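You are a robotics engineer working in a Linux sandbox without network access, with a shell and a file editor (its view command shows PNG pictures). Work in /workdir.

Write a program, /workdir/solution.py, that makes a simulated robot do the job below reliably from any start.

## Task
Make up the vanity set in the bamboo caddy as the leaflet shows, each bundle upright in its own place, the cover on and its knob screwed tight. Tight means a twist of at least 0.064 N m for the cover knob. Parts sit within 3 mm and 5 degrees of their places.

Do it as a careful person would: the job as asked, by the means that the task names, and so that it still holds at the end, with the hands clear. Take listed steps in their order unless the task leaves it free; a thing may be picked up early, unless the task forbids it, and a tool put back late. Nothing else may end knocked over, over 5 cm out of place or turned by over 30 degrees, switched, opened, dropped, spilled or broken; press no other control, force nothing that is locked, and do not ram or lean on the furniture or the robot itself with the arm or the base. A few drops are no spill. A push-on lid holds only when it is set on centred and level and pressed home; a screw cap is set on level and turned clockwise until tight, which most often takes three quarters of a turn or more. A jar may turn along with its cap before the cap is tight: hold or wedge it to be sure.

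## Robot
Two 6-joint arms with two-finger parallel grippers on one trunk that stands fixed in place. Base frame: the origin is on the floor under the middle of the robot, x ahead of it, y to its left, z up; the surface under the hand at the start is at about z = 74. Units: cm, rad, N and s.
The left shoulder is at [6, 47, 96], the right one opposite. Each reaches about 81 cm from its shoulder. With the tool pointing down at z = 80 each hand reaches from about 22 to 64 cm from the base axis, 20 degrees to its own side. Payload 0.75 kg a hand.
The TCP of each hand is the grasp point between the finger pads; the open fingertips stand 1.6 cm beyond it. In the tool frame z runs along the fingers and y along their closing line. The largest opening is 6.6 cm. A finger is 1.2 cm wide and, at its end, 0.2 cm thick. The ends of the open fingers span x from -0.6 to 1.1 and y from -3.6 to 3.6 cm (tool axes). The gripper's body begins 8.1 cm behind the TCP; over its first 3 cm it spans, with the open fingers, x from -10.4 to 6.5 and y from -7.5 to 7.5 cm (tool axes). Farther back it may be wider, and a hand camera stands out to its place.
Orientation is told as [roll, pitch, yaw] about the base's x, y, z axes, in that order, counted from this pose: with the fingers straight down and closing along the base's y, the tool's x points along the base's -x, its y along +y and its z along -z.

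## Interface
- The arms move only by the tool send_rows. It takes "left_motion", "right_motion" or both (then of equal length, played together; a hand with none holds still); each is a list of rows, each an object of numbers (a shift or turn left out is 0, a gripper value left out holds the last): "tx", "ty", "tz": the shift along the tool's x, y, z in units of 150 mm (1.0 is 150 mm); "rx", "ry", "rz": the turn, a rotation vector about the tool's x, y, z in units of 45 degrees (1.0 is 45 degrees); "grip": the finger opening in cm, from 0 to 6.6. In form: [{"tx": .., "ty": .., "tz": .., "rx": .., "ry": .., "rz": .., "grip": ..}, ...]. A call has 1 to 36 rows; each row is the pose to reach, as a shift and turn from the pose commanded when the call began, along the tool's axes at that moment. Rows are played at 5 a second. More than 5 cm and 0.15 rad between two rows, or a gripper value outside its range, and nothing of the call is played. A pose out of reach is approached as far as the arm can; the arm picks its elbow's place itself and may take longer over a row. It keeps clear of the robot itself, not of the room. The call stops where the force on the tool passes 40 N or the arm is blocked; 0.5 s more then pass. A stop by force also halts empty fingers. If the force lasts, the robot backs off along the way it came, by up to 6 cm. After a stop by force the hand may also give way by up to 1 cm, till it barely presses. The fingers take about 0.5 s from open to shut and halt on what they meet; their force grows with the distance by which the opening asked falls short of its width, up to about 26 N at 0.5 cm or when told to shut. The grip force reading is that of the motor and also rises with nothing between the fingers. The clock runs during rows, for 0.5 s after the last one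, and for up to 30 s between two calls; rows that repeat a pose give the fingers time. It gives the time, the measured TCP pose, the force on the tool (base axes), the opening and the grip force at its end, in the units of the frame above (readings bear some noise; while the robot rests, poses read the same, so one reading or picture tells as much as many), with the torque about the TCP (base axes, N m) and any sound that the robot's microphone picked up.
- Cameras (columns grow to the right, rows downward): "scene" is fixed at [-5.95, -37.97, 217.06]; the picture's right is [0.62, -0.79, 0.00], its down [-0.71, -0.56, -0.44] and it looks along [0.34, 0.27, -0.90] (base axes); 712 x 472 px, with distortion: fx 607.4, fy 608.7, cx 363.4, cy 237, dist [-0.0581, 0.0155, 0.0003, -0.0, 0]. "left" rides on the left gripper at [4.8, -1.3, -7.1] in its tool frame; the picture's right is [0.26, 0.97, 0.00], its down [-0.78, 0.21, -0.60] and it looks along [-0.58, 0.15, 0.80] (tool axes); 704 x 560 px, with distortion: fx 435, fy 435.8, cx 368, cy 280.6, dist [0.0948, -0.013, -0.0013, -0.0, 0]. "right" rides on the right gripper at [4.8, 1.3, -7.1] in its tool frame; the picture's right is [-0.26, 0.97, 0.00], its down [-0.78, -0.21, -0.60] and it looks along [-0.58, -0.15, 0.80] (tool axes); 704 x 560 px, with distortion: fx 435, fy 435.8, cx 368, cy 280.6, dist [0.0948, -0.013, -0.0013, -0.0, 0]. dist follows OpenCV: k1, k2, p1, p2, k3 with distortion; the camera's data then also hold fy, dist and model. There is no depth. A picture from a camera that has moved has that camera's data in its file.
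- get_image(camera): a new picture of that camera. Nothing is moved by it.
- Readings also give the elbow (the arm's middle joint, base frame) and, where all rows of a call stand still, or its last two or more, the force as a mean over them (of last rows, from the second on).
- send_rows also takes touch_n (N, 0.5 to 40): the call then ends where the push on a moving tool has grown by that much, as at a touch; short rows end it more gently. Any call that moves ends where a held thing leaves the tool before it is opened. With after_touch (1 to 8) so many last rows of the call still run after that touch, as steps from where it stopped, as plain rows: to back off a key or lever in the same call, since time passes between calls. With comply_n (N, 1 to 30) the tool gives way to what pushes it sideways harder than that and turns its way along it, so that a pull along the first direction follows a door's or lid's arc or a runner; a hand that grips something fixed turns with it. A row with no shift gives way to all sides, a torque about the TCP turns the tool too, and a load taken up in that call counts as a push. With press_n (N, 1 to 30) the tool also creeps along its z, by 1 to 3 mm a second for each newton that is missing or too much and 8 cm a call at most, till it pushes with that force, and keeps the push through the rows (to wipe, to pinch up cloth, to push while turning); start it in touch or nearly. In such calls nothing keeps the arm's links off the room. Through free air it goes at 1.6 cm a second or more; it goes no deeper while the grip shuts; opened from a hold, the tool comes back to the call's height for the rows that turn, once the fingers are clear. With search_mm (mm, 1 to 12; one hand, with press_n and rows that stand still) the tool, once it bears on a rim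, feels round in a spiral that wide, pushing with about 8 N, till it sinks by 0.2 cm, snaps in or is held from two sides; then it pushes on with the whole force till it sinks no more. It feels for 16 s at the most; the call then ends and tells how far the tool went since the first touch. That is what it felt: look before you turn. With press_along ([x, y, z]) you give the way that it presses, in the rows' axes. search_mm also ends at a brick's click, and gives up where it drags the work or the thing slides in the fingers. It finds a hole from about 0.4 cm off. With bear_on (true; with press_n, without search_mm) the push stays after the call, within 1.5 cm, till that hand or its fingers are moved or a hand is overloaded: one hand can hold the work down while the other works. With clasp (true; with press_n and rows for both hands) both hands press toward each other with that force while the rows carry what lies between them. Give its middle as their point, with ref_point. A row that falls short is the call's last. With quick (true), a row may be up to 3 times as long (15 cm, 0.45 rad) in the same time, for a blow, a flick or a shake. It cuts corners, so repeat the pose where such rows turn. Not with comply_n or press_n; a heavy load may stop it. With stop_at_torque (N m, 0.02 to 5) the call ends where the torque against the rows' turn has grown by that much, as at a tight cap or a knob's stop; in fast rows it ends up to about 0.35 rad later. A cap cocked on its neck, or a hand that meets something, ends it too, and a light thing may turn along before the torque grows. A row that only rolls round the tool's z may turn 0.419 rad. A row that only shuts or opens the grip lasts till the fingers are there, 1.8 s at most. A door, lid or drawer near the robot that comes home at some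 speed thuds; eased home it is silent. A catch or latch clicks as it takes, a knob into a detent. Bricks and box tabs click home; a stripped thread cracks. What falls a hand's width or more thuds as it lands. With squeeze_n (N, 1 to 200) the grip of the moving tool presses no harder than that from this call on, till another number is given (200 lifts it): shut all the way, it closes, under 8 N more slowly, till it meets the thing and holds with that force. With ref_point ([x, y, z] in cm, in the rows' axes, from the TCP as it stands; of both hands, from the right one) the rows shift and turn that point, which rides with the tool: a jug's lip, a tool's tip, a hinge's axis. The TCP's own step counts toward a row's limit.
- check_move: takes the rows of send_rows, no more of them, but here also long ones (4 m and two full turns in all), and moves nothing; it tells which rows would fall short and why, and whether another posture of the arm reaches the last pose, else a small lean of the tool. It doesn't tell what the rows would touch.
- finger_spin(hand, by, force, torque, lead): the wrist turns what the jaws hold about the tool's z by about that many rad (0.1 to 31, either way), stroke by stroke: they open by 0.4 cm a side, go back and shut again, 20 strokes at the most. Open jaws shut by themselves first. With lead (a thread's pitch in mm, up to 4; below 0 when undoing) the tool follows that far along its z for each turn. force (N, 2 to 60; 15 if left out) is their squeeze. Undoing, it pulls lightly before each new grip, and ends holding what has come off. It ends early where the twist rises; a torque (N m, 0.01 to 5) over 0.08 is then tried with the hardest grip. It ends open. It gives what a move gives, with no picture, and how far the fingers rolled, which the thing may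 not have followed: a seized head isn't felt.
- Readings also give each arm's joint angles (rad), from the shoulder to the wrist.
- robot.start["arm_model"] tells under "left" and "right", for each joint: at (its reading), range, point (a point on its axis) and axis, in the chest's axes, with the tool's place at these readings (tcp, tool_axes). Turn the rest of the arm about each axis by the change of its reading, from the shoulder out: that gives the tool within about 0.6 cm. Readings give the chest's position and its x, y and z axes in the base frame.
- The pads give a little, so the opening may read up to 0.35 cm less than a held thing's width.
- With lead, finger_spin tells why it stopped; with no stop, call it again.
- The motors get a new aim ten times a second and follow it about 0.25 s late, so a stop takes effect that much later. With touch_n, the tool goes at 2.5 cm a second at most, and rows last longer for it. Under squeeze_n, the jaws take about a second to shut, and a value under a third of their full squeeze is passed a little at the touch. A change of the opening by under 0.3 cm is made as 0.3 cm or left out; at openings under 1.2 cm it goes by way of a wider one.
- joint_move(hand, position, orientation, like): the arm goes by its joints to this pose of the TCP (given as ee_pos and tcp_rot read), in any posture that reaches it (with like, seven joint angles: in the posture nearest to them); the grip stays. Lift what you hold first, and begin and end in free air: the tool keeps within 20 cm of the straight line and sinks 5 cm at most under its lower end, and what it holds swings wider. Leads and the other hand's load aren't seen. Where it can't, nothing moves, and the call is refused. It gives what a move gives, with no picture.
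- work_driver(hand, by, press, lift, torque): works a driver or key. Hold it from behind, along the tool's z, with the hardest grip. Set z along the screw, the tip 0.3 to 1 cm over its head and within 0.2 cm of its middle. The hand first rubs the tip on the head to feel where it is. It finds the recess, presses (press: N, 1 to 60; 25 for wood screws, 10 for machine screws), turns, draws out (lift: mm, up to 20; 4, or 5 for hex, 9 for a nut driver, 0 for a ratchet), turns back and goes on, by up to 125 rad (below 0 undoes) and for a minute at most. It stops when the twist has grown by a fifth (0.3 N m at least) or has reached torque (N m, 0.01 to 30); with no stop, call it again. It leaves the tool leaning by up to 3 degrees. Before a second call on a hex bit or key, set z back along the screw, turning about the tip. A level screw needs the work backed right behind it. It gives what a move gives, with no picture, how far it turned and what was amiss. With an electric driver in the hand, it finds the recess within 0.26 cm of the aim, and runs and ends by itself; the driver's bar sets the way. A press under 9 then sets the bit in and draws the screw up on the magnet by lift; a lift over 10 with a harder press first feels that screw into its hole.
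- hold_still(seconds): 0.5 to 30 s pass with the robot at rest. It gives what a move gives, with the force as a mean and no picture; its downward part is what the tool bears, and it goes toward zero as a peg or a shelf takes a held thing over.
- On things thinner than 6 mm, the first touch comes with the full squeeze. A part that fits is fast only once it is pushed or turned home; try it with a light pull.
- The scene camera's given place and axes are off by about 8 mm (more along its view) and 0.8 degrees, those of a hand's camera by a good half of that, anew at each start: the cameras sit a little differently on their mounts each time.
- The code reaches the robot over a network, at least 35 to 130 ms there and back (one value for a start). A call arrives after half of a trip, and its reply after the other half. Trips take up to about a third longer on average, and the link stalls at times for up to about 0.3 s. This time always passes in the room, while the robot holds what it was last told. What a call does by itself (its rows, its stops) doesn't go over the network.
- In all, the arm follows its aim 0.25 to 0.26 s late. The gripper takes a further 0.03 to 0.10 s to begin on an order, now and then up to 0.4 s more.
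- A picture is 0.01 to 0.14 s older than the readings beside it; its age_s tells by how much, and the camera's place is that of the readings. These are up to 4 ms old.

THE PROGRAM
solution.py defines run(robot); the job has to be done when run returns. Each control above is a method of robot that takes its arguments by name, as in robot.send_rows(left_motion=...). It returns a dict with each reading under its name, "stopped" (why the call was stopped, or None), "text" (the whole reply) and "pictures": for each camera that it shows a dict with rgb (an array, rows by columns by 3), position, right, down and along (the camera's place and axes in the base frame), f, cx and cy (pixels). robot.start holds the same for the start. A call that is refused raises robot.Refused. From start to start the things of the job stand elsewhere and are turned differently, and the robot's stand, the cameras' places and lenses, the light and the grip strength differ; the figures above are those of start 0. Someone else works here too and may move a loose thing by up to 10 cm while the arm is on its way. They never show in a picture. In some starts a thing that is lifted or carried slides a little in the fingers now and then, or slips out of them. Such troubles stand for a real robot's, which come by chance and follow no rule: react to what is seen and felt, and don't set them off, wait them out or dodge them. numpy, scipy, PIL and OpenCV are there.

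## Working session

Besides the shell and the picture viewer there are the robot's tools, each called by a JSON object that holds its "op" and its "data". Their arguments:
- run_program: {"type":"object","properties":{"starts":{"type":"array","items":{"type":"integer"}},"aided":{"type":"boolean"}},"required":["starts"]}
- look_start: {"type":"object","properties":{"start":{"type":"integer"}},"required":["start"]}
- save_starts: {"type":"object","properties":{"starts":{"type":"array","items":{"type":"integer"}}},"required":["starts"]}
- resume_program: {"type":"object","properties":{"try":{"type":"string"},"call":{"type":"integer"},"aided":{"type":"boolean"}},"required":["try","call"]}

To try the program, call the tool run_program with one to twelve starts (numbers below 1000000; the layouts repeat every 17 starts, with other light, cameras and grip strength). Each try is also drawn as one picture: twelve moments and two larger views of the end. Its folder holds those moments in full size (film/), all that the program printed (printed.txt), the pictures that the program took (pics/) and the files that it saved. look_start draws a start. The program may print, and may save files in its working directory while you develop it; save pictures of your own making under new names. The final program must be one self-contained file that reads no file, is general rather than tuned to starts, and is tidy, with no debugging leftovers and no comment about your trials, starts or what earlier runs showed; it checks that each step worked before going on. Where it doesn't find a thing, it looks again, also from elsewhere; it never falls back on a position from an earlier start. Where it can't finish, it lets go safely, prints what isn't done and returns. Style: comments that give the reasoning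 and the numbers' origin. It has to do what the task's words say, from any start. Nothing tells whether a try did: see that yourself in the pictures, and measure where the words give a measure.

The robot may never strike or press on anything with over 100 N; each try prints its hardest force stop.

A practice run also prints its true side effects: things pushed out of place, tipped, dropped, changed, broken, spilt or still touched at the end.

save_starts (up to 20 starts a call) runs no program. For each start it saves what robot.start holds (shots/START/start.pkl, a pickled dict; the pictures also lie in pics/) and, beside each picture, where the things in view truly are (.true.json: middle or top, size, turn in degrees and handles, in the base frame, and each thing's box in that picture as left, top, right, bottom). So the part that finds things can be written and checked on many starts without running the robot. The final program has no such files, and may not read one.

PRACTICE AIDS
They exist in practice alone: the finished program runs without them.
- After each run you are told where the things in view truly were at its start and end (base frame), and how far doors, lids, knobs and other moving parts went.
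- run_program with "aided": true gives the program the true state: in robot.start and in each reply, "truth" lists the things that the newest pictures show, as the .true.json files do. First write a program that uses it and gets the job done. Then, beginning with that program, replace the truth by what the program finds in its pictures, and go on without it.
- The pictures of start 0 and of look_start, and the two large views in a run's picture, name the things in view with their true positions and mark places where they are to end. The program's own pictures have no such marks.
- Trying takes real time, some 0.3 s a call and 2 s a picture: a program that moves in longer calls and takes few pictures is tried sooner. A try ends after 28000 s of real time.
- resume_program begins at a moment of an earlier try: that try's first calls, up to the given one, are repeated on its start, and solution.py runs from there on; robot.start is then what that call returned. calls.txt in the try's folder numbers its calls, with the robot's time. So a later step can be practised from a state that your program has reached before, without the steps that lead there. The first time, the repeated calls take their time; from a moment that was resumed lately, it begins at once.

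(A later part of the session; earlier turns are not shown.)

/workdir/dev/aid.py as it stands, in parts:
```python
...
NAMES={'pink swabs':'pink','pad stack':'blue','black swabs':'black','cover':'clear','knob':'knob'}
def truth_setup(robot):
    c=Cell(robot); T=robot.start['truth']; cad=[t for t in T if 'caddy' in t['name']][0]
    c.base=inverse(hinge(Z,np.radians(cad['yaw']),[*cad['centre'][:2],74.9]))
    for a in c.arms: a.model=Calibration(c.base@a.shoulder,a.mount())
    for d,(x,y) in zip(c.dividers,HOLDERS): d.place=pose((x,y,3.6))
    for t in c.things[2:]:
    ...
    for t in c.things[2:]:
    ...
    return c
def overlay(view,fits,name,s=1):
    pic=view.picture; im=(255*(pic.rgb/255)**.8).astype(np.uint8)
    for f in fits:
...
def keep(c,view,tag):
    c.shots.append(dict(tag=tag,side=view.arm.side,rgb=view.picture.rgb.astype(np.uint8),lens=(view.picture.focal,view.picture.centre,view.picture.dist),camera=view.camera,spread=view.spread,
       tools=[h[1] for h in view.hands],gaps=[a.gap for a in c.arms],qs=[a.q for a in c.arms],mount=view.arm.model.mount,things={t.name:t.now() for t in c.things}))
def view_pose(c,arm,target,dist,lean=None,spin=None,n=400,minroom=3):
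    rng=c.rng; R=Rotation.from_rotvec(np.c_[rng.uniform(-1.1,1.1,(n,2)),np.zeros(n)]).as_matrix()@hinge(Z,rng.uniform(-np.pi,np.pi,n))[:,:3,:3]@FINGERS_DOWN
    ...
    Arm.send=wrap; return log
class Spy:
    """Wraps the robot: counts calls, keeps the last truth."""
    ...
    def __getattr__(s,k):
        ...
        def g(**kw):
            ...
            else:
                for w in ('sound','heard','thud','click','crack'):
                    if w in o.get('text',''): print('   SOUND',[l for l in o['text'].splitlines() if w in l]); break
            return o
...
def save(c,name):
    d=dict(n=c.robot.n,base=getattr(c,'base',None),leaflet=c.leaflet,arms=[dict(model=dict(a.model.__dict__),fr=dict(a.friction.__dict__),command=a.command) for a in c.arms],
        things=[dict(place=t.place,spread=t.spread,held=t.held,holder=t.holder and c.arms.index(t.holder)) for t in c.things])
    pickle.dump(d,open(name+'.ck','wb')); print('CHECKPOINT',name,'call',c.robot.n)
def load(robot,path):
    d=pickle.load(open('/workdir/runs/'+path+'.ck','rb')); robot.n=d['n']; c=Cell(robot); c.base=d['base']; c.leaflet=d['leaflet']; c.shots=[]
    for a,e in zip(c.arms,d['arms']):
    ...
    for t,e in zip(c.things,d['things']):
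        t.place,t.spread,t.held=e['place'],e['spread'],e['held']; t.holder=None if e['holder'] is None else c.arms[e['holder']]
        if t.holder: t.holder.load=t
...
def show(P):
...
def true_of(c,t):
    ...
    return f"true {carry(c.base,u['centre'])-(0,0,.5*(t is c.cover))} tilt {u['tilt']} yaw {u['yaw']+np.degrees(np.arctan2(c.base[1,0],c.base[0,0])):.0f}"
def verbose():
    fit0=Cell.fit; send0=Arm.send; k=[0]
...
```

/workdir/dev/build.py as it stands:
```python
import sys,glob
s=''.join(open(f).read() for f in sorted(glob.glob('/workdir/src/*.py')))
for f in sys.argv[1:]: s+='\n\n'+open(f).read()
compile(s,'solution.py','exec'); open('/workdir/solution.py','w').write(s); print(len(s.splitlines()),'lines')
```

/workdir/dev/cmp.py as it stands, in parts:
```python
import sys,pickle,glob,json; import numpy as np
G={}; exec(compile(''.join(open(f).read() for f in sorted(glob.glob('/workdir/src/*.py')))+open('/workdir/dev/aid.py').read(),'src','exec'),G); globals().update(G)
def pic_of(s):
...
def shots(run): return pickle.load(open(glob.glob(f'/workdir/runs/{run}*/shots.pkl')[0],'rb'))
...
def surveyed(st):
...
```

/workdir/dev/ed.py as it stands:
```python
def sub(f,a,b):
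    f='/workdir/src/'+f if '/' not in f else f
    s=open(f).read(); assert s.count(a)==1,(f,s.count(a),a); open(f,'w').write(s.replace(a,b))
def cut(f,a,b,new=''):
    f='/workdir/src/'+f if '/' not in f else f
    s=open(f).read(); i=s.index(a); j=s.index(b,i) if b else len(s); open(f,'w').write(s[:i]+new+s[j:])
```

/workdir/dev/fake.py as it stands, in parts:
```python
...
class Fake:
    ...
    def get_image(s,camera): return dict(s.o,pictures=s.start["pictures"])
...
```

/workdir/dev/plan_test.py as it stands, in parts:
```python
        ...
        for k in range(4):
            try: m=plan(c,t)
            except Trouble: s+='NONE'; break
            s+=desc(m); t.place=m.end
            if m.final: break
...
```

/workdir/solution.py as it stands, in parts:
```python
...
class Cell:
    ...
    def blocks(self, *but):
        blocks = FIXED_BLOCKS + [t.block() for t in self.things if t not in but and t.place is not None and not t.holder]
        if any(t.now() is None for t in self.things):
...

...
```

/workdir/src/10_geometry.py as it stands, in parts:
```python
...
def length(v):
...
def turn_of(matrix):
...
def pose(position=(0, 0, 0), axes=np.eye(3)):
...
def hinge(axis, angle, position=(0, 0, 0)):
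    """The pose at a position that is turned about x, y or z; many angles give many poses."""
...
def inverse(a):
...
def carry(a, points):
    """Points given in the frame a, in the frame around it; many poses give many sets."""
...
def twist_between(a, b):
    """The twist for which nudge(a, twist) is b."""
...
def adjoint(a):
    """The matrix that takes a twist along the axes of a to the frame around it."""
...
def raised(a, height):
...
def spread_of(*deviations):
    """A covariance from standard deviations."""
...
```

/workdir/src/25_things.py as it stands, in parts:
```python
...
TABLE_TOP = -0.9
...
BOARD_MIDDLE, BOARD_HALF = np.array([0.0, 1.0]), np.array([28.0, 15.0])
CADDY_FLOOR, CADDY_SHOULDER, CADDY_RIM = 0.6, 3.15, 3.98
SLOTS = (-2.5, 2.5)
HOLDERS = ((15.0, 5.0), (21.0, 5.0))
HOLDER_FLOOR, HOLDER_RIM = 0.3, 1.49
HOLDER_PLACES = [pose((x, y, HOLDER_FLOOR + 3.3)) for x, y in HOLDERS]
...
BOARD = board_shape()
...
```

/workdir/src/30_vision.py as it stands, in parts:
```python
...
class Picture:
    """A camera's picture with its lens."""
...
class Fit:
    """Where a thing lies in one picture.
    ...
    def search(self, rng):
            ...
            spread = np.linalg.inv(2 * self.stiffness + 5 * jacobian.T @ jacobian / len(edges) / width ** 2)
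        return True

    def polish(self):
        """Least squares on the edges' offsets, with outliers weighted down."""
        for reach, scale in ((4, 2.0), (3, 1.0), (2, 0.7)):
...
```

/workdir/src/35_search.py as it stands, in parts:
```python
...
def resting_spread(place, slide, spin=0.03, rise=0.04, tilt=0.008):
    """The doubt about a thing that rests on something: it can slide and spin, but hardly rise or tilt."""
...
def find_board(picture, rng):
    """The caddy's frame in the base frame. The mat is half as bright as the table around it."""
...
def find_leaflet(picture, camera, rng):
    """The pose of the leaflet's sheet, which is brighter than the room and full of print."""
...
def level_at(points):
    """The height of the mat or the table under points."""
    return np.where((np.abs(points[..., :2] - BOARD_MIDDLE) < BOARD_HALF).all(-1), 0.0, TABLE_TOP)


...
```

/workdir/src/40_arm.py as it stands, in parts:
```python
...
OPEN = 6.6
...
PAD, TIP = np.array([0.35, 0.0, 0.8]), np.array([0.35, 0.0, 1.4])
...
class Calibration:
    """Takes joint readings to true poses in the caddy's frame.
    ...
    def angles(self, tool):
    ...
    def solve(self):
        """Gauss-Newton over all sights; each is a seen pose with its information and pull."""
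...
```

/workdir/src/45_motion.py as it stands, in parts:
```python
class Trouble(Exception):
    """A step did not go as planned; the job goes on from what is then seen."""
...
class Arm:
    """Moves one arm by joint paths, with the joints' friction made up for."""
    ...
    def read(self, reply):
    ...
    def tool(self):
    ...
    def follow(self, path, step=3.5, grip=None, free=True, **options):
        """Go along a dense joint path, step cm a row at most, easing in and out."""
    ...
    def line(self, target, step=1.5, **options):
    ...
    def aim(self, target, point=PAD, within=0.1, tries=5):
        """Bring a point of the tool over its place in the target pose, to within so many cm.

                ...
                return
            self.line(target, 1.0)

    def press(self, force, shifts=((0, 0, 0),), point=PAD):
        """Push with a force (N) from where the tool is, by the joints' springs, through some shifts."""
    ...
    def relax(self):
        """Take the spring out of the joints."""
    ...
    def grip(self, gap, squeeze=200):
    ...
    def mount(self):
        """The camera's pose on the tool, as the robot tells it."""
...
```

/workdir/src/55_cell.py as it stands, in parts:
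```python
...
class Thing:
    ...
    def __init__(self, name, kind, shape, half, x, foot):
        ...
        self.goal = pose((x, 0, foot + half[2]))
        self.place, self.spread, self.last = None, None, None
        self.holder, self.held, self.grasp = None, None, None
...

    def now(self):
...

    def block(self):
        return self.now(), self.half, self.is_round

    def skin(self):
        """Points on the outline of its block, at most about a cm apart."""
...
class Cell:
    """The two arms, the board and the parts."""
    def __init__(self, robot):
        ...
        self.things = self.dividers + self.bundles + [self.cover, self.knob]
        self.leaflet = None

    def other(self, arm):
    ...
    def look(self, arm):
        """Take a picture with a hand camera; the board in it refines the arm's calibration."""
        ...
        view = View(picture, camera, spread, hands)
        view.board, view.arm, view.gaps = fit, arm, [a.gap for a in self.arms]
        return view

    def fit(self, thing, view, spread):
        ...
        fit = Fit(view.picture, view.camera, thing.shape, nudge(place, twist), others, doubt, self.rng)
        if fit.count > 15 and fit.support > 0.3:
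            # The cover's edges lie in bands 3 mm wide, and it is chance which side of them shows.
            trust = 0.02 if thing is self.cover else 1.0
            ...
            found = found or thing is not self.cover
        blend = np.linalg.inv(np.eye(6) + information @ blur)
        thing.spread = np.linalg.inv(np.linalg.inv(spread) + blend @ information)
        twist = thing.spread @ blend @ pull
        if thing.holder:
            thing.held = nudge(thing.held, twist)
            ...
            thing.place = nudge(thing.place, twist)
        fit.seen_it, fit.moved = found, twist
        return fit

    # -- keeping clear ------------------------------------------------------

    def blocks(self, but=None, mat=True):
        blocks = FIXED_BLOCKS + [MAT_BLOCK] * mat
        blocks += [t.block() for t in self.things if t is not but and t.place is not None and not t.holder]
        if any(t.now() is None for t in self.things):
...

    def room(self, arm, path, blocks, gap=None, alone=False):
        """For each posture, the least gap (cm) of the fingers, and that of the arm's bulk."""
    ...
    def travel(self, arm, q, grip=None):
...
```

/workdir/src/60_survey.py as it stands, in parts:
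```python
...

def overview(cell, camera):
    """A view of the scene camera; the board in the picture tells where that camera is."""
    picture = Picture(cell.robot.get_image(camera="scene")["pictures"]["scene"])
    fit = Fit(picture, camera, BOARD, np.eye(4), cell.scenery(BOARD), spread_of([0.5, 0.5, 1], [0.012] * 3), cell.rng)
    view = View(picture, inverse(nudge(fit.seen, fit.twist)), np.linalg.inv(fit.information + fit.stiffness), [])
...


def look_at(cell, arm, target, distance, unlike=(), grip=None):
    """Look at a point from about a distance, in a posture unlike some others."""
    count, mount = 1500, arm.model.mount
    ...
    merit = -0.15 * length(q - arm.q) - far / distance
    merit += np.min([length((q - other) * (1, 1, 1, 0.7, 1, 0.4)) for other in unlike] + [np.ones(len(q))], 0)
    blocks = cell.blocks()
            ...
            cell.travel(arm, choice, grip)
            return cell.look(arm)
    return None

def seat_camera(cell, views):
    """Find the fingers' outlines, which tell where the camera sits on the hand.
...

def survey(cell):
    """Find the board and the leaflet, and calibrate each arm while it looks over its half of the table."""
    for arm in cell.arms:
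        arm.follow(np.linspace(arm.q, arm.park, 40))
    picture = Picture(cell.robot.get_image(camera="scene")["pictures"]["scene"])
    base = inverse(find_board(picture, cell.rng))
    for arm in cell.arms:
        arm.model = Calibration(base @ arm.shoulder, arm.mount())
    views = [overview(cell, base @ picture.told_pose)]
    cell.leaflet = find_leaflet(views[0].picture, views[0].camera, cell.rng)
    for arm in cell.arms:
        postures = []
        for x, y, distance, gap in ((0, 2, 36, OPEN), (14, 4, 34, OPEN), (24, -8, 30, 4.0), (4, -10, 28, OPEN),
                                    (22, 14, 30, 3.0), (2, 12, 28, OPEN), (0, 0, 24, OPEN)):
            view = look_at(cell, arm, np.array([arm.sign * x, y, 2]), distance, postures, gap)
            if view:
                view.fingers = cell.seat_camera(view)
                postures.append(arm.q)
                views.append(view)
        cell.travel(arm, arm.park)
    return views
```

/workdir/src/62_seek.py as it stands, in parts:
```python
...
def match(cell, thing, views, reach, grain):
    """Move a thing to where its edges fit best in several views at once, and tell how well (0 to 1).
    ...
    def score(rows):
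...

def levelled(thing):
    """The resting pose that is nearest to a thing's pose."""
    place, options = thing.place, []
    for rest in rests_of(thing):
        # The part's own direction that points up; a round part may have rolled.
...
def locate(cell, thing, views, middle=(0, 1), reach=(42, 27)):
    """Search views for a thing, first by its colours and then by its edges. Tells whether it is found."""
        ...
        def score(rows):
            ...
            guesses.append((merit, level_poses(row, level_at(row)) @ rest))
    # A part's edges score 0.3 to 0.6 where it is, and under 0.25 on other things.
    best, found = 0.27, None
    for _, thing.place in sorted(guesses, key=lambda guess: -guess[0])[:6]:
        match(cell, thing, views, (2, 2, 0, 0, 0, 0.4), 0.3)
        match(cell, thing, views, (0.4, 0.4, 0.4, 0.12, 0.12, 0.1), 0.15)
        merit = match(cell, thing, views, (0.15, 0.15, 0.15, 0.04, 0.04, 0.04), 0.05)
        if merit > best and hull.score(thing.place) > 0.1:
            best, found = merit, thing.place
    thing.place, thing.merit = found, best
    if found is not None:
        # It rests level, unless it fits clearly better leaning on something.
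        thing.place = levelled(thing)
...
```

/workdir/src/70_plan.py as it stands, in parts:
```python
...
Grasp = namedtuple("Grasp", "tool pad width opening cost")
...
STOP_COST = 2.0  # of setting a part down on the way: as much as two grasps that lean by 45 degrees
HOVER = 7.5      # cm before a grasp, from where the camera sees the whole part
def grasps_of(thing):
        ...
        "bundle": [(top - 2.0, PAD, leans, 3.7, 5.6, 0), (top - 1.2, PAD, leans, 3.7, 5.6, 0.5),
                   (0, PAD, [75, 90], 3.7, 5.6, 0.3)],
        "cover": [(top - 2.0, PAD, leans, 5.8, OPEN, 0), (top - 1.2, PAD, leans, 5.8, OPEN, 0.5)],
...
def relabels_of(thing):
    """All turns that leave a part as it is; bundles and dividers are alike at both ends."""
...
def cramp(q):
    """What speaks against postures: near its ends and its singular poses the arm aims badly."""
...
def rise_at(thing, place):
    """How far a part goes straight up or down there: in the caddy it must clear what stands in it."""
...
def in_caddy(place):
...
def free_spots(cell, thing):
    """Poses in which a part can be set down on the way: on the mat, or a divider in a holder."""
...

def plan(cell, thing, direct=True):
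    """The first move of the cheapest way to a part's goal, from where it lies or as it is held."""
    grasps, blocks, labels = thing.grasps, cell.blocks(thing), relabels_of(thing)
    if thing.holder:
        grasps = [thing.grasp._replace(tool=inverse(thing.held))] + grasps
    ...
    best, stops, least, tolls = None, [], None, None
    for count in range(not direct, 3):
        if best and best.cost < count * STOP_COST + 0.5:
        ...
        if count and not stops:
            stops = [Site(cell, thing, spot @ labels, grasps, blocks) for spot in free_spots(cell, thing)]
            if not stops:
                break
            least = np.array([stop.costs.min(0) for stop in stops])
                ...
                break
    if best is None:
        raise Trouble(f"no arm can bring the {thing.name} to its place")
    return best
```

```bash
cd /workdir; cat > src/80_skills.py <<'E'


# ---------------------------------------------------------------------------
# Taking a part, carrying it and setting it down.
# ---------------------------------------------------------------------------

SQUEEZE = {"divider": 14, "bundle": 10, "cover": 16, "knob": 10}  # N


class Jam(Trouble):
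    """A held part did not go in; it is lifted and tried again."""


def held_spread(thing, slack):
    """The doubt about a held part: it can slide over the pads and swing about the line between them."""
    axes = adjoint(inverse(thing.held) @ pose(thing.grasp.pad))
    return axes @ spread_of(0.2 * slack, 0.06, 0.2 * slack, 0.03, 0.08 * slack, 0.03) @ axes.T


def holds(arm, grasp):
    """Whether the fingers stand as far apart as the part is wide; their pads give by up to 0.35 cm."""
    return max(grasp.width - 0.5, 0.15) < arm.gap < grasp.width + 0.4


def watch(cell, thing, slack=0.4):
    """See how the held part sits in the hand, searching wider if it has slid."""
    arm = thing.holder
    if not holds(arm, thing.grasp):
        raise Trouble(f"the {thing.name} has slipped out")
    view = cell.look(arm)
    for scale in (1, 4):
        if cell.fit(thing, view, held_spread(thing, scale * slack)):
            return
    raise Trouble(f"the {thing.name} is not seen in the hand")


def reach_for(cell, thing, arm, grasp):
    """Bring the open fingers around a part, making sure twice on the way that it is still there."""
    def hand(back):
        return thing.place @ grasp.tool @ pose((0, 0, -back))

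    cell.park(cell.other(arm))
    cell.travel(arm, arm.model.angles(hand(HOVER)), grasp.opening)
    for back, slide in ((4.5, 0.4), (3.3, 0.12)):
        if not cell.fit(thing, cell.look(arm), resting_spread(thing.place, slide)):
            thing.lose()
            raise Trouble(f"the {thing.name} is not where it was")
        arm.line(hand(back), 1.2)
    arm.aim(hand(3.3), grasp.pad, (grasp.opening - grasp.width) / 5)
    arm.line(hand(0), 0.9)
    if not arm.aim(hand(0), grasp.pad, 0.15) and length(carry(arm.tool, grasp.pad) - carry(hand(0), grasp.pad)) > 0.6:
        thing.lose()
        raise Trouble(f"the fingers do not get around the {thing.name}")


def take(cell, thing, move):
    arm, grasp = move.arm, move.grasp
    thing.place = move.start
    reach_for(cell, thing, arm, grasp)
    # The fingers centre the part between them.
    held = inverse(arm.tool) @ thing.place
    held[1, 3] -= carry(held @ grasp.tool, grasp.pad)[1]
    arm.grip(0, SQUEEZE[thing.kind])
    if not holds(arm, grasp):
        thing.lose()
        raise Trouble(f"the fingers missed the {thing.name}")
    thing.held, thing.grasp, thing.holder, arm.load = held, grasp, arm, thing
    arm.line(raised(arm.tool, rise_at(thing, thing.place)), 1.0)
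    watch(cell, thing, 1)


def bring(cell, thing, place):
    """Carry the held part to a pose, and see there how it sits in the hand."""
    cell.travel(thing.holder, thing.holder.model.angles(place @ inverse(thing.held)))
    watch(cell, thing, 1)


def line_up(thing, place, within):
    """Bring the held part's foot over its place."""
    thing.holder.aim(place @ inverse(thing.held), carry(thing.held, (0, 0, -thing.half[2])), within)


def steer(thing, place, step=1.0, free=False):
    thing.holder.line(place @ inverse(thing.held), step, free=free)


def lower(cell, thing, place, step, slack=0.35):
    """Lower the held part to a pose, and see that it got there."""
    steer(thing, place, step)
    watch(cell, thing)
    if thing.now()[2, 3] > place[2, 3] + slack:
        raise Jam(f"the {thing.name} does not go down")


def set_down(cell, thing, end):
    bring(cell, thing, raised(end, 2.5))
    if thing.kind == "divider":
        line_up(thing, raised(end, 1.8), 0.1)
    steer(thing, raised(end, 0.6), 0.8, True)
    lower(cell, thing, raised(end, -0.1), 0.4, 0.7)


def insert_divider(cell, thing, goal):
    """The slots leave 0.7 mm a side, so one corner goes into its slot first and guides the other."""
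    over = CADDY_RIM - CADDY_FLOOR
    bring(cell, thing, raised(goal, over + 1.5))
    corner = np.array([goal[0, 3], -2.15, CADDY_RIM - 0.45])

    def leaning(angle, y, z):
        return hinge(X, angle, corner + (0, y, z)) @ pose(-corner) @ raised(goal, over - 0.45)

    line_up(thing, leaning(0.2, 0.25, 0.9), 0.12)
    watch(cell, thing)
    line_up(thing, leaning(0.2, 0.25, 0.9), 0.1)
    steer(thing, leaning(0.2, 0.25, 0), 0.5)
    lower(cell, thing, leaning(0.2, -0.25, 0), 0.5)
    steer(thing, leaning(0, -0.25, 0))
    lower(cell, thing, raised(goal, over - 1.2), 0.4, 0.6)
    lower(cell, thing, raised(goal, -0.1), 0.6)


def insert_bundle(cell, thing, goal):
    """Its third of the caddy leaves 4 mm a side: it is lined up over the dividers, the rim and the floor."""
    bring(cell, thing, raised(goal, 8.0))
    line_up(thing, raised(goal, 7.2), 0.15)
    lower(cell, thing, raised(goal, 4.2), 1.0, 0.7)
    line_up(thing, raised(goal, 4.0), 0.12)
    lower(cell, thing, raised(goal, 0.5), 0.8, 0.7)
    line_up(thing, raised(goal, 0.35), 0.07)
    lower(cell, thing, raised(goal, -0.1), 0.5)


def seat_cover(cell, thing, goal):
    """The cover fits the caddy's lip closely. Pressed lightly and swayed, it finds its way down the lip's bevel."""
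    arm = thing.holder
    bring(cell, thing, raised(goal, 6.3))
    line_up(thing, raised(goal, 5.6), 0.15)
    lower(cell, thing, raised(goal, 1.7), 0.8, 0.7)
    line_up(thing, raised(goal, 1.4), 0.1)
    steer(thing, goal, 0.4)
    for sway in (0.0, 0.4, 0.7, 1.0):
        x, y, _ = goal[:3, 3] - thing.now()[:3, 3]
        shifts = [(x + sway * np.sin(a), y + 0.4 * sway * np.sin(2 * a), 0) for a in np.linspace(0, 2 * np.pi, 13)]
        arm.press((0, 0, -5), shifts if sway else shifts[:2])
        if thing.now()[2, 3] < goal[2, 3] + 0.15:
            break
    watch(cell, thing)
    arm.relax()
    if thing.now()[2, 3] > goal[2, 3] + 0.3:
        raise Jam("the cover stays on the caddy's lip")


def start_knob(cell, thing, goal):
    """Set the knob on the stud, where its thread begins."""
    bring(cell, thing, raised(goal, THREAD + 1.6))
    line_up(thing, raised(goal, THREAD + 0.8), 0.07)
    watch(cell, thing)
    line_up(thing, raised(goal, THREAD + 0.7), 0.07)
    steer(thing, raised(goal, THREAD - 0.3), 0.3)
    thing.holder.press((0, 0, -3))
    watch(cell, thing)
    thing.holder.relax()
    if not on_stud(thing, thing.now()):
        raise Jam("the knob does not go on the stud")


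def on_stud(knob, place):
    off = place[:3, 3] - knob.goal[:3, 3]
    return length(off[:2]) < 0.4 and abs(off[2] - THREAD / 2) < THREAD / 2 + 0.22 and place[2, 2] > 0.98


def let_go(cell, thing, end):
    """Open the hand, draw it back and see where the part has come to rest."""
    arm = thing.holder
    place = pose((*thing.now()[:2, 3], end[2, 3]), end[:3, :3])
    thing.place, thing.holder, arm.load = place, None, None
    arm.grip(thing.grasp.opening)
    arm.line(arm.tool @ pose((0, 0, -HOVER)), 1.0)
    view = cell.look(arm)
    if not cell.fit(thing, view, resting_spread(place, 0.2, rise=0.08, tilt=0.02)):
        thing.lose()
    return view


def put(cell, thing, move):
    """Set the held part down at the move's end, with up to three tries."""
    skills = {"divider": insert_divider, "bundle": insert_bundle, "cover": seat_cover, "knob": start_knob}
    for attempt in range(3):
        try:
            (skills[thing.kind] if move.final else set_down)(cell, thing, move.end)
            break
        except Jam as jam:
            print(jam)
            lift = move.end[2, 3] + rise_at(thing, move.end) - thing.now()[2, 3]
            thing.holder.line(raised(thing.holder.tool, max(lift, 1)), 0.8)
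            if attempt == 2:
                raise
    let_go(cell, thing, raised(move.end, THREAD * (move.final and thing.kind == "knob")))


# ---------------------------------------------------------------------------
# Screwing the knob on. It lies too far out for the hand to stand upright over
# it, so the leaning hand swings around it, lets go and swings back.
# ---------------------------------------------------------------------------

def best_stroke(cell):
    """The arm, the grasp and the two headings between which the hand swings best around the knob."""
    knob, options = cell.knob, []
    headings, blocks = np.radians(np.arange(-180, 360, 10)), cell.blocks(knob)
    for arm, grasp in product(cell.arms, [g for g in knob.grasps if not g.cost and g.tool[2, 2] < -0.7]):
        path = arm.model.angles(hinge(Z, headings, knob.goal[:3, 3]) @ grasp.tool)
        good = (cramp(path) < 0.8) & (cell.room(arm, path, blocks, grasp.opening, alone=True)[1] > 1.5)
        first = 0
        for i in range(1, len(path)):
            if not (good[i - 1] and good[i]) or np.abs(path[i] - path[i - 1]).max() > 0.5:
                first = i
            elif i - first <= 15:
                merit = headings[i] - headings[first] - 2 * np.arccos(-grasp.tool[2, 2]) - cramp(path[first:i + 1]).mean()
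                options.append((merit, arm, grasp, headings[first], headings[i]))
    if not options:
        raise Trouble("no arm can turn the knob")
    return max(options, key=lambda option: option[0])[1:]


def screw_knob(cell):
    """Turn the knob clockwise until it stops, and once more with a firmer grip."""
    knob = cell.knob
    arm, grasp, low, high = best_stroke(cell)
    middle = (low + high) / 2

    def hand(heading):
        return hinge(Z, heading, knob.place[:3, 3]) @ grasp.tool

    def heading():
        return middle + turn_of(arm.tool[:3, :3] @ hand(middle)[:3, :3].T)[2]

    def swing_to(end, step, **options):
        arm.follow(arm.model.angles(hand(np.linspace(heading(), end, 30))), step, **options)

    def stroke(start, end, step, squeeze, torque):
        """Grip at one heading, turn to another and let go. Tells whether the torque stopped it."""
        swing_to(start, 4.4)
        arm.aim(hand(start), within=0.15)
        arm.grip(0, squeeze)
        if not holds(arm, grasp):
            knob.lose()
            raise Trouble("the fingers missed the knob")
        try:
            swing_to(end, step, free=False, stop_at_torque=torque)
            stopped = False
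        except Trouble:
            stopped = True
        turns = (start - heading()) / (2 * np.pi)
        cell.turns += turns
        knob.place[2, 3] = max(knob.goal[2, 3], knob.place[2, 3] - PITCH * turns)
        arm.relax()
        arm.grip(grasp.width + 0.85)
        return stopped

    knob.place = hinge(Z, high, knob.place[:3, 3])
    reach_for(cell, knob, arm, grasp)
    knob.place[:2, 3] = (knob.place[:2, 3] + knob.goal[:2, 3]) / 2
    # Both stops lie above the 0.064 N m asked for, and the pads carry 0.009 N m for each N of squeeze.
    firm = False
    while not firm and cell.turns < THREAD / PITCH + 2:
        firm = stroke(high, low, 4.0, 12, 0.08) and stroke(middle + 0.3, middle - 0.3, 2.0, 18, 0.12)
    arm.line(arm.tool @ pose((0, 0, -HOVER)), 1.0)
    seen = cell.fit(knob, cell.look(arm), resting_spread(knob.place, 0.08, rise=0.3))
    cell.tight = firm and seen and knob.place[2, 3] < knob.goal[2, 3] + 0.2
    if not cell.tight:
        cell.turns = 0
        knob.lose()
        raise Trouble("the knob has not come tight")
E
cat > src/90_job.py <<'E'


# ---------------------------------------------------------------------------
# The job.
# ---------------------------------------------------------------------------

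def in_place(cell, thing):
    """Whether a part is done. The limits keep the measuring error within the 3 mm and 5 degrees allowed."""
    if thing.place is None or thing.holder:
        return False
    if thing is cell.knob:
        return cell.tight
    off = length(thing.place[:3, 3] - thing.goal[:3, 3])
    return off < (0.2 if thing.kind == "bundle" else 0.3) and abs(thing.place[2, 2]) > np.cos(0.06)


def next_move(cell, thing):
    """The part to move next, and how: the one that is due, or one that lies in its way."""
    move = plan(cell, thing)
    if move is None or move.cost > 5 * STOP_COST:
        for other in cell.things:
            near = other.place is not None and length(other.place[:3, 3] - thing.place[:3, 3]) < 20
            if other is thing or not near or in_place(cell, other):
                continue
            freed = plan(cell, thing, without=other)
            if freed and (move is None or freed.cost + 2 * STOP_COST < move.cost):
                aside = plan(cell, other, away=thing.place[:3, 3])
                if aside:
                    return other, aside, thing.place[:3, 3]
    if move is None:
        thing.lose()
        raise Trouble(f"no arm can bring the {thing.name} to its place")
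    return thing, move, None


def advance(cell, thing):
    """Do the next step for a part."""
    if thing.place is None:
        seek(cell, thing)
    elif thing is cell.knob and on_stud(thing, thing.place):
        screw_knob(cell)
    else:
        thing, move, away = next_move(cell, thing)
        take(cell, thing, move)
        # It may sit in the hand otherwise than planned, so where it goes is chosen anew.
        move = plan(cell, thing, away=away)
        if move is None:
            raise Trouble(f"the {thing.name} cannot be set down as it is held")
        put(cell, thing, move)


def recover(cell):
    """After trouble, set down what is still held and draw the hands back."""
    for arm in cell.arms:
        thing = arm.load
        try:
            if thing and holds(arm, thing.grasp):
                move = plan(cell, thing, away=np.zeros(3), clearance=0)
                if move:
                    put(cell, thing, move)
        except Trouble as trouble:
            print(trouble)
        thing = arm.load
        try:
            if thing and holds(arm, thing.grasp):
                arm.line(raised(arm.tool, TABLE_TOP - carry(thing.now(), thing.skin())[:, 2].min()), 0.5,
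                         free=False, touch_n=6)
        except Trouble:
            pass  # it has touched down
        if thing:
            thing.lose()
        if arm.tool[2, 3] < 14:
            try:
                arm.grip(min(arm.gap + 1.5, OPEN))
                arm.line(arm.tool @ pose((0, 0, -HOVER)), 1.0)
            except Trouble as trouble:
                print(trouble)


def run(robot):
    cell = Cell(robot)
    survey(cell)
    for _ in range(40):
        due = [thing for thing in cell.things if not in_place(cell, thing)]
        if not due:
            break
        try:
            advance(cell, due[0])
        except Trouble as trouble:
            print(trouble)
            recover(cell)
    for arm in cell.arms:
        cell.park(arm)
    left = [thing.name for thing in cell.things if not in_place(cell, thing)]
    print("Not done: " + ", ".join(left) if left else "The vanity set is made up.")
E
PYTHONPATH=dev python3 - <<'E'
from ed import *
sub('25_things.py','''SLOTS = (-2.5, 2.5)
''','''SLOTS = (-2.5, 2.5)
THREAD, PITCH = 0.6, 0.1  # how far the knob sinks as it is screwed on, in all and in one turn
''')
sub('70_plan.py','''def plan(cell, thing, direct=True):
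    """The first move of the cheapest way to a part's goal, from where it lies or as it is held."""
    grasps, blocks, labels = thing.grasps, cell.blocks(thing), relabels_of(thing)
''','''def plan(cell, thing, without=None, away=None, clearance=18):
    """The first move of the cheapest way to a part's goal, from where it lies or as it is held; or None.

    without is another part to leave out of account. With away, the way leads
    over a spot that is clearance cm from that point.
    """
    grasps, blocks, labels = thing.grasps, cell.blocks(thing, without), relabels_of(thing)
''')
sub('70_plan.py','range(not direct, 3)','range(away is not None, 3)')
sub('70_plan.py','''for spot in free_spots(cell, thing)]
''','''for spot in free_spots(cell, thing)
                     if away is None or length(spot[:3, 3] - away) >= clearance]
''')
sub('70_plan.py','''    if best is None:
        raise Trouble(f"no arm can bring the {thing.name} to its place")
''','')
sub('70_plan.py','(0, PAD, [75, 90], 3.7, 5.6, 0.3)],','(0, PAD, [75, 90], 3.7, 5.6, 0.3), (0, TIP, [60, 75, 90], 3.7, 5.2, 1.0)],')
sub('55_cell.py','def blocks(self, but=None, mat=True):','def blocks(self, *but, mat=True):')
sub('55_cell.py','if t is not but and t.place is not None and not t.holder]','if t not in but and t.place is not None and not t.holder]')
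sub('55_cell.py','''    def block(self):
''','''    def lose(self):
        if self.now() is not None:
            self.last = self.now()
        if self.holder:
            self.holder.load = None
        self.place = self.holder = None

    def block(self):
''')
sub('55_cell.py','''        self.leaflet = None
''','''        self.leaflet, self.scene_camera = None, None
        self.turns, self.tight = 0.0, False
''')
sub('55_cell.py','view.board, view.arm, view.gaps = fit, arm, [a.gap for a in self.arms]','view.board, view.arm, view.gap = fit, arm, arm.gap')
sub('55_cell.py','''        if fit.count > 15 and fit.support > 0.3:
''','''        self.last_fit, self.last_stud = fit, thing is self.cover and stud
        if fit.count > 15 and fit.support > (0.3 if thing is self.cover else 0.4):
''')
sub('55_cell.py','''        blend = np.linalg.inv(np.eye(6) + information @ blur)
        thing.spread = np.linalg.inv(np.linalg.inv(spread) + blend @ information)
        twist = thing.spread @ blend @ pull
''','''        if not found:
            return False
        blend = np.linalg.inv(np.eye(6) + information @ blur)
        twist = np.linalg.solve(np.linalg.inv(spread) + blend @ information, blend @ pull)
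''')
sub('55_cell.py','''        fit.seen_it, fit.moved = found, twist
        return fit
''','''        return True
''')
sub('55_cell.py','self.place, self.spread, self.last = None, None, None','self.place, self.last = None, None')
open('src/55_cell.py','a').write('''
    def park(self, arm):
        if length(arm.q - arm.park) > 0.2:
            self.travel(arm, arm.park)
''')
sub('45_motion.py','''                return
            self.line(target, 1.0)
''','''                return True
            self.line(target, 1.0)
        return False
''')
sub('35_search.py','''    """The height of the mat or the table under points."""
    return np.where((np.abs(points[..., :2] - BOARD_MIDDLE) < BOARD_HALF).all(-1), 0.0, TABLE_TOP)
''','''    """The height of the caddy's floor, the mat or the table under points."""
    inside = (np.abs(points[..., :2]) < (7.4, 2.2)).all(-1)
    return np.where((np.abs(points[..., :2] - BOARD_MIDDLE) < BOARD_HALF).all(-1), CADDY_FLOOR * inside, TABLE_TOP)
''')
sub('60_survey.py','''def overview(cell, camera):
    """A view of the scene camera; the board in the picture tells where that camera is."""
    picture = Picture(cell.robot.get_image(camera="scene")["pictures"]["scene"])
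    fit = Fit(picture, camera, BOARD,''','''def overview(cell):
    """A view of the scene camera, with both arms out of its way; the board tells where that camera is."""
    for arm in cell.arms:
        cell.park(arm)
    picture = Picture(cell.robot.get_image(camera="scene")["pictures"]["scene"])
    fit = Fit(picture, cell.scene_camera, BOARD,''')
cut('60_survey.py','def survey(cell):',None,'''def sweep(cell, arm):
    """Views of an arm's half of the table, from unlike postures and with several finger gaps."""
    views = []
    for x, y, distance, gap in ((0, 2, 36, OPEN), (14, 4, 34, OPEN), (24, -8, 30, 4.0), (4, -10, 28, OPEN),
                                (22, 14, 30, 3.0), (2, 12, 28, OPEN), (0, 0, 24, OPEN)):
        views += look_at(cell, arm, np.array([arm.sign * x, y, 2]), distance, views, gap)
    cell.park(arm)
    return views
''')
sub('60_survey.py','''def look_at(cell, arm, target, distance, unlike=(), grip=None):
    """Look at a point from about a distance, in a posture unlike some others."""''','''def look_at(cell, arm, target, distance, earlier, grip=None):
    """Look at a point from about a distance, in a posture unlike those of earlier views. Gives one view or none."""''')
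sub('60_survey.py','''[length((q - other) * (1, 1, 1, 0.7, 1, 0.4)) for other in unlike] + [np.ones(len(q))], 0)''','''[length((q - view.q) * (1, 1, 1, 0.7, 1, 0.4)) for view in earlier if view.arm is arm]
                    + [np.ones(len(q))], 0)''')
sub('60_survey.py','''            return cell.look(arm)
    return None''','''            return [cell.look(arm)]
    return []''')
sub('55_cell.py','view.board, view.arm, view.gap = fit, arm, arm.gap','view.board, view.arm, view.gap, view.q = fit, arm, arm.gap, arm.q')
sub('62_seek.py','''    # A part's edges score 0.3 to 0.6 where it is, and under 0.25 on other things.
    best, found = 0.27, None
    for _, thing.place in sorted(guesses, key=lambda guess: -guess[0])[:6]:
        match(cell, thing, views, (2, 2, 0, 0, 0, 0.4), 0.3)
''','''    guesses = [place for _, place in sorted(guesses, key=lambda guess: -guess[0])[:6]]
    homes = HOLDER_PLACES + [divider.goal for divider in cell.dividers] if thing.kind == "divider" else [thing.goal]
    taken = [t.place[:3, 3] for t in cell.things if t.place is not None and t is not thing and t.kind == thing.kind]
    # A part's edges score 0.3 to 0.6 where it is, and under 0.25 on other things.
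    best, found = 0.27, None
    for number, thing.place in enumerate(guesses + homes):
        if number < len(guesses):
            match(cell, thing, views, (2, 2, 0, 0, 0, 0.4), 0.3)
''')
sub('62_seek.py','''        if merit > best and hull.score(thing.place) > 0.1:
''','''        if merit > best and hull.score(thing.place) > 0.1 and all(length(thing.place[:3, 3] - t) > 1 for t in taken):
''')
sub('62_seek.py','''    if found is not None:
        # It rests''','''    if found is not None and not in_caddy(found) and found[2, 3] < thing.half.max() + 0.2:
        # It rests''')
open('src/62_seek.py','a').write('''

def survey(cell):
    """Find the board and the leaflet, calibrate the arms while they look over the table, and find the parts."""
    for arm in cell.arms:
        arm.follow(np.linspace(arm.q, arm.park, 40))
    picture = Picture(cell.robot.get_image(camera="scene")["pictures"]["scene"])
    base = inverse(find_board(picture, cell.rng))
    cell.scene_camera, cell.base = base @ picture.told_pose, base
    for arm in cell.arms:
        arm.model = Calibration(base @ arm.shoulder, arm.mount())
    views = [overview(cell)]
    cell.leaflet = find_leaflet(views[0].picture, views[0].camera, cell.rng)
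    for arm in cell.arms:
        views += sweep(cell, arm)
        seat_camera(cell, [view for view in views if view.arm is arm])
    for thing in cell.dividers + cell.bundles + [cell.knob, cell.cover]:
        locate(cell, thing, views)
    return views


def seek(cell, thing):
    """Find a part again: first around where it last was, then all over the table."""
    if thing.last is not None:
        spot = np.array([*thing.last[:2, 3], 2])
        arm = min(cell.arms, key=lambda arm: length(arm.model.shoulder[:3, 3] - spot))
        views = [overview(cell)]
        for distance in (34, 30, 28, 26):
            views += look_at(cell, arm, spot, distance, views, OPEN)
        if locate(cell, thing, views, spot[:2], (16, 16)):
            return
    if not locate(cell, thing, [overview(cell)] + [view for arm in cell.arms for view in sweep(cell, arm)]):
        raise Trouble(f"the {thing.name} is not found")
''')
E
python3 - <<'E'
s=open('/workdir/dev/aid.py').read()
a=s.index('def truth_setup'); b=s.index('def overlay'); s=s[:a]+s[b:]
a=s.index('def view_pose'); b=s.index('class Spy'); s=s[:a]+s[b:]
a=s.index('def verbose'); s=s[:a]
s=s.replace("gaps=[a.gap for a in c.arms],qs","gaps=[a.gap for a in c.arms],leaflet=c.leaflet,held={t.name:t.holder and t.held for t in c.things},qs").replace("view.arm.side,rgb","view.arm and view.arm.side,rgb").replace("mount=view.arm.model.mount","mount=view.arm and view.arm.model.mount")
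s=s.replace("spread=t.spread,held=t.held,","last=t.last,grasp=t.grasp and tuple(t.grasp),held=t.held,").replace("t.place,t.spread,t.held=e['place'],e['spread'],e['held'];","t.place,t.last,t.held,t.grasp=e['place'],e.get('last'),e['held'],e.get('grasp') and Grasp(*e['grasp']);")
s=s.replace("leaflet=c.leaflet,arms","leaflet=c.leaflet,scene=c.scene_camera,turns=c.turns,arms").replace("c.leaflet=d['leaflet'];","c.leaflet=d['leaflet']; c.scene_camera=d.get('scene'); c.turns=d.get('turns',0);").replace("; print('CHECKPOINT',name,'call',c.robot.n)","")
s=s.replace("im=(255*(pic.rgb/255)**.8)","im=(255*(pic.rgb/255.)**.8)")
s=s.replace("if w in o.get('text',''): print('   SOUND',","if w in o.get('text',''): log('   SOUND',")
s+='''LOG=[None]
def log(*a):
    if LOG[0] is None: LOG[0]=open('log.txt','w')
    print(*a,file=LOG[0],flush=True)
'''
open('/workdir/dev/aid.py','w').write(s)
E
cat > dev/trace.py <<'E'
RESUME=None
def traced():
    G=globals(); k=[0]; fit0=Cell.fit; send0=Arm.send; print0=print
    def fit(c,t,v,spread):
        P=t.now(); ok=fit0(c,t,v,spread); f=c.last_fit; k[0]+=1; nm=f'v{k[0]:03d}'; overlay(v,[v.board,f],nm); keep(c,v,nm)
        c.shots[-1]['things'][t.name]=P; pickle.dump(c.shots.pop(),open(nm+'.pk','wb'))
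        log(f'{nm} #{c.robot.n} {t.name} {"ok" if ok else "MISS"} B{v.board.count}/{v.board.support:.2f} T{f.count}/{f.support:.2f}',c.last_stud and 'S%.2f'%c.last_stud.support or '',f'tw{twist_between(P,t.now())*[1,1,1,57,57,57]} {show(t.now())} |',true_of(c,t) if c.robot.truth else '')
        return ok
    def send(a,commands,grip=None,**kw):
        try: send0(a,commands,grip,**kw)
        finally:
            r=a.reply; log(f"     #{a.robot.n} {a.side[0]} n{len(commands)} q2 {a.q[2]:.2f} lag{((a.q-a.command)*1000).round().astype(int)} F{np.array(r[a.side+'_force']).round()} M{r[a.side+'_wrist_torque'][2]} gap {a.gap:.2f}",'' if not a.model else show(a.load.now()) if a.load else carry(a.tool,PAD),r['stopped'] or '')
    Cell.fit=fit; Arm.send=send
    def wrap(name,after=None):
        f=G[name]
        def g(c,*a,**kw):
            t=a[0] if a and isinstance(a[0],Thing) else None
            if name=='advance': save(c,f'at{c.robot.n}')
            log('==',name,t.name if t else '',f'#{c.robot.n} t{c.robot.last["time"]:.0f}'); r=f(c,*a,**kw)
            if after: log('  ->',after(c,t,r,*a))
            return r
        G[name]=g
    def desc(c,t,m,*a):
        if m is None: return 'NONE'
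        return f'{m.arm.side} {m.cost:.1f} w{m.grasp.width} '+' '.join(f"{np.degrees(np.arccos(-P[2,2])):.0f}{'u' if P[2,0]>0 else 'd'}" for P in (m.start@m.grasp.tool,m.end@m.grasp.tool))+(' goal' if m.final else ' stop '+show(m.end))
    def loc(c,t,r,_,views,*a):
        if not r or t.last is not None or t is c.cover:
            c.shots=[]; [keep(c,v,'seek') for v in views]; pickle.dump(c.shots,open(f'seek{c.robot.n}.pk','wb')); c.shots=[]
        return f'{t.merit:.2f} '+(show(t.place) if r else 'LOST')
    for n in ('advance','take','put','let_go','recover','seek','insert_divider','insert_bundle','seat_cover','start_knob','set_down'): wrap(n)
    wrap('plan',desc); wrap('locate',loc); wrap('screw_knob',lambda c,*a:f'turns {c.turns:.2f}')
    wrap('best_stroke',lambda c,t,r:f'{r[0].side} lean {np.degrees(np.arccos(-r[1].tool[2,2])):.0f} span {np.degrees(r[3]-r[2]):.0f}')
    def say(*a): log('!!',*a); print0(*a)
    G['print']=say
run0=run
def run(robot):
    global Cell,survey
    traced(); t0=time.time(); Cell0=Cell; spy=Spy(robot)
    c=load(spy,RESUME) if RESUME else Cell(spy); c.shots=[]; Cell=lambda r:c
    if RESUME: survey=lambda c:None
    else:
        s0=survey
        def survey(c):
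            r=s0(c); T=robot.start.get('truth')
            if T: cad=[t for t in T if 'caddy' in t['name']][0]; c.base=inverse(hinge(Z,np.radians(cad['yaw']),[*cad['centre'][:2],74.9]))
    run0(spy); print(f'calls {spy.n} robot {spy.last["time"]:.0f}s real {time.time()-t0:.0f}s')
E
sed -i 's/            try: m=plan(c,t)/            u,m,_=next_move(c,t)/; /except Trouble: s+=/d; s/s+=desc(m); t.place=m.end/s+=(u.name[:5]+":")*(u is not t)+desc(m); u.place=m.end/' dev/plan_test.py
export OMP_NUM_THREADS=1 OPENBLAS_NUM_THREADS=1; python3 dev/plan_test.py 0 14 1 &
cat > /tmp/d.py <<'E'
import sys; sys.path.insert(0,'/workdir/dev')
from cmp import *
for st in map(int,sys.argv[1:]):
    c,V,T=surveyed(st); out=f'{st:2d}'
    for t in c.dividers: t.place=None
    for t in c.dividers+c.bundles[2:]:
        ok=locate(c,t,V); out+=f' | {t.merit:.2f} '+(show(t.place) if ok else 'LOST')
    print(out,flush=True)
E
python3 /tmp/d.py 0 3 8 12; wait; python3 dev/build.py dev/aid.py dev/trace.py
```

```text
 0 | r0.5 10d 10d | r0.2 0d 0d | l0.4 20d 20d | r8.1 9u 0u @18,-3L>r4.2 45u 45d | r0.0 0d 0d | r0.7 20u 20u | l1.0 30d 30d [4s]
 0 | 0.48 [15.06  5.03  3.54] tilt(-1.1,-0.5) yaw -1.1 | 0.37 [21.1   4.97  3.28] tilt(0.0,-5.0) yaw 2.8 | 0.33 [ 9.82 -8.11  3.75] tilt(-0.0,0.0) yaw 23.0
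14 | l1.5 30u 30u | r1.0 20u 20u | l0.0 0u 0d | cover:l2.3 10u 10u @-18,11>l4.7 38d 52u @0,-8>l0.1 0d 0d | l0.1 0d 0d | l0.0 0d 0d | r1.0 30d 30d [7s]
 1 | r2.3 38u 38u | r1.3 30u 30u | l0.4 20d 20d | l7.1 45d 45u @-18,11>l1.8 30d 30d | r0.9 30d 30d | r6.8S 35d 35d @-6,-10>l1.0 30u 30u | r1.2 30d 30d [1s]
 3 | 0.50 [21.05  5.    3.55] tilt(-0.7,-0.1) yaw 0.4 | 0.49 [14.94  5.    3.54] tilt(1.0,0.1) yaw 1.2 | 0.33 [-16.55   3.92   3.75] tilt(0.0,0.0) yaw 67.1
 8 | 0.58 [15.02  5.01  3.54] tilt(0.2,-0.7) yaw -0.7 | 0.49 [21.05  4.99  3.53] tilt(-0.6,-0.4) yaw -1.1 | 0.33 [ 3.7  -8.91  3.75] tilt(-0.0,-0.0) yaw -87.2
12 | 0.51 [21.07  4.96  3.54] tilt(-1.0,-0.2) yaw 2.3 | 0.48 [15.17  5.    3.53] tilt(-1.9,-1.4) yaw 2.8 | 0.35 [ 1.5  -7.82  3.75] tilt(0.0,-0.0) yaw -20.4
2149 lines
```

```bash
cd /workdir; PYTHONPATH=dev python3 - <<'E'
from ed import *
sub('62_seek.py','''def levelled(thing):
    """The resting pose that is nearest to a thing's pose."""
    place, options = thing.place, []
''','''def levelled(thing, homes):
    """The resting pose that is nearest to a thing's pose: in one of its homes, or else on level ground."""
    place, options = thing.place, []
    for home in homes:
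        if length(place[:3, 3] - home[:3, 3]) < 1:
            return pose((*place[:2, 3], home[2, 3]), home[:3, :3])
''')
sub('62_seek.py','''    if found is not None and not in_caddy(found) and found[2, 3] < thing.half.max() + 0.2:
''','''    if found is not None:
''')
sub('62_seek.py','levelled(thing)\n','levelled(thing, homes)\n')
E
export OMP_NUM_THREADS=1 OPENBLAS_NUM_THREADS=1; python3 /tmp/d.py 0 12; python3 dev/build.py dev/aid.py dev/trace.py
```

```text
 0 | 0.48 [15.    5.02  3.6 ] tilt(0.0,0.0) yaw -1.0 | 0.37 [21.    4.99  3.6 ] tilt(0.0,0.0) yaw 0.4 | 0.33 [ 9.82 -8.1   3.75] tilt(-0.0,-0.0) yaw -36.7
12 | 0.51 [21.05  4.95  3.6 ] tilt(0.0,0.0) yaw 1.8 | 0.48 [15.    4.95  3.6 ] tilt(0.0,0.0) yaw -0.2 | 0.37 [ 1.51 -7.81  3.75] tilt(0.0,-0.0) yaw -51.9
2152 lines
```

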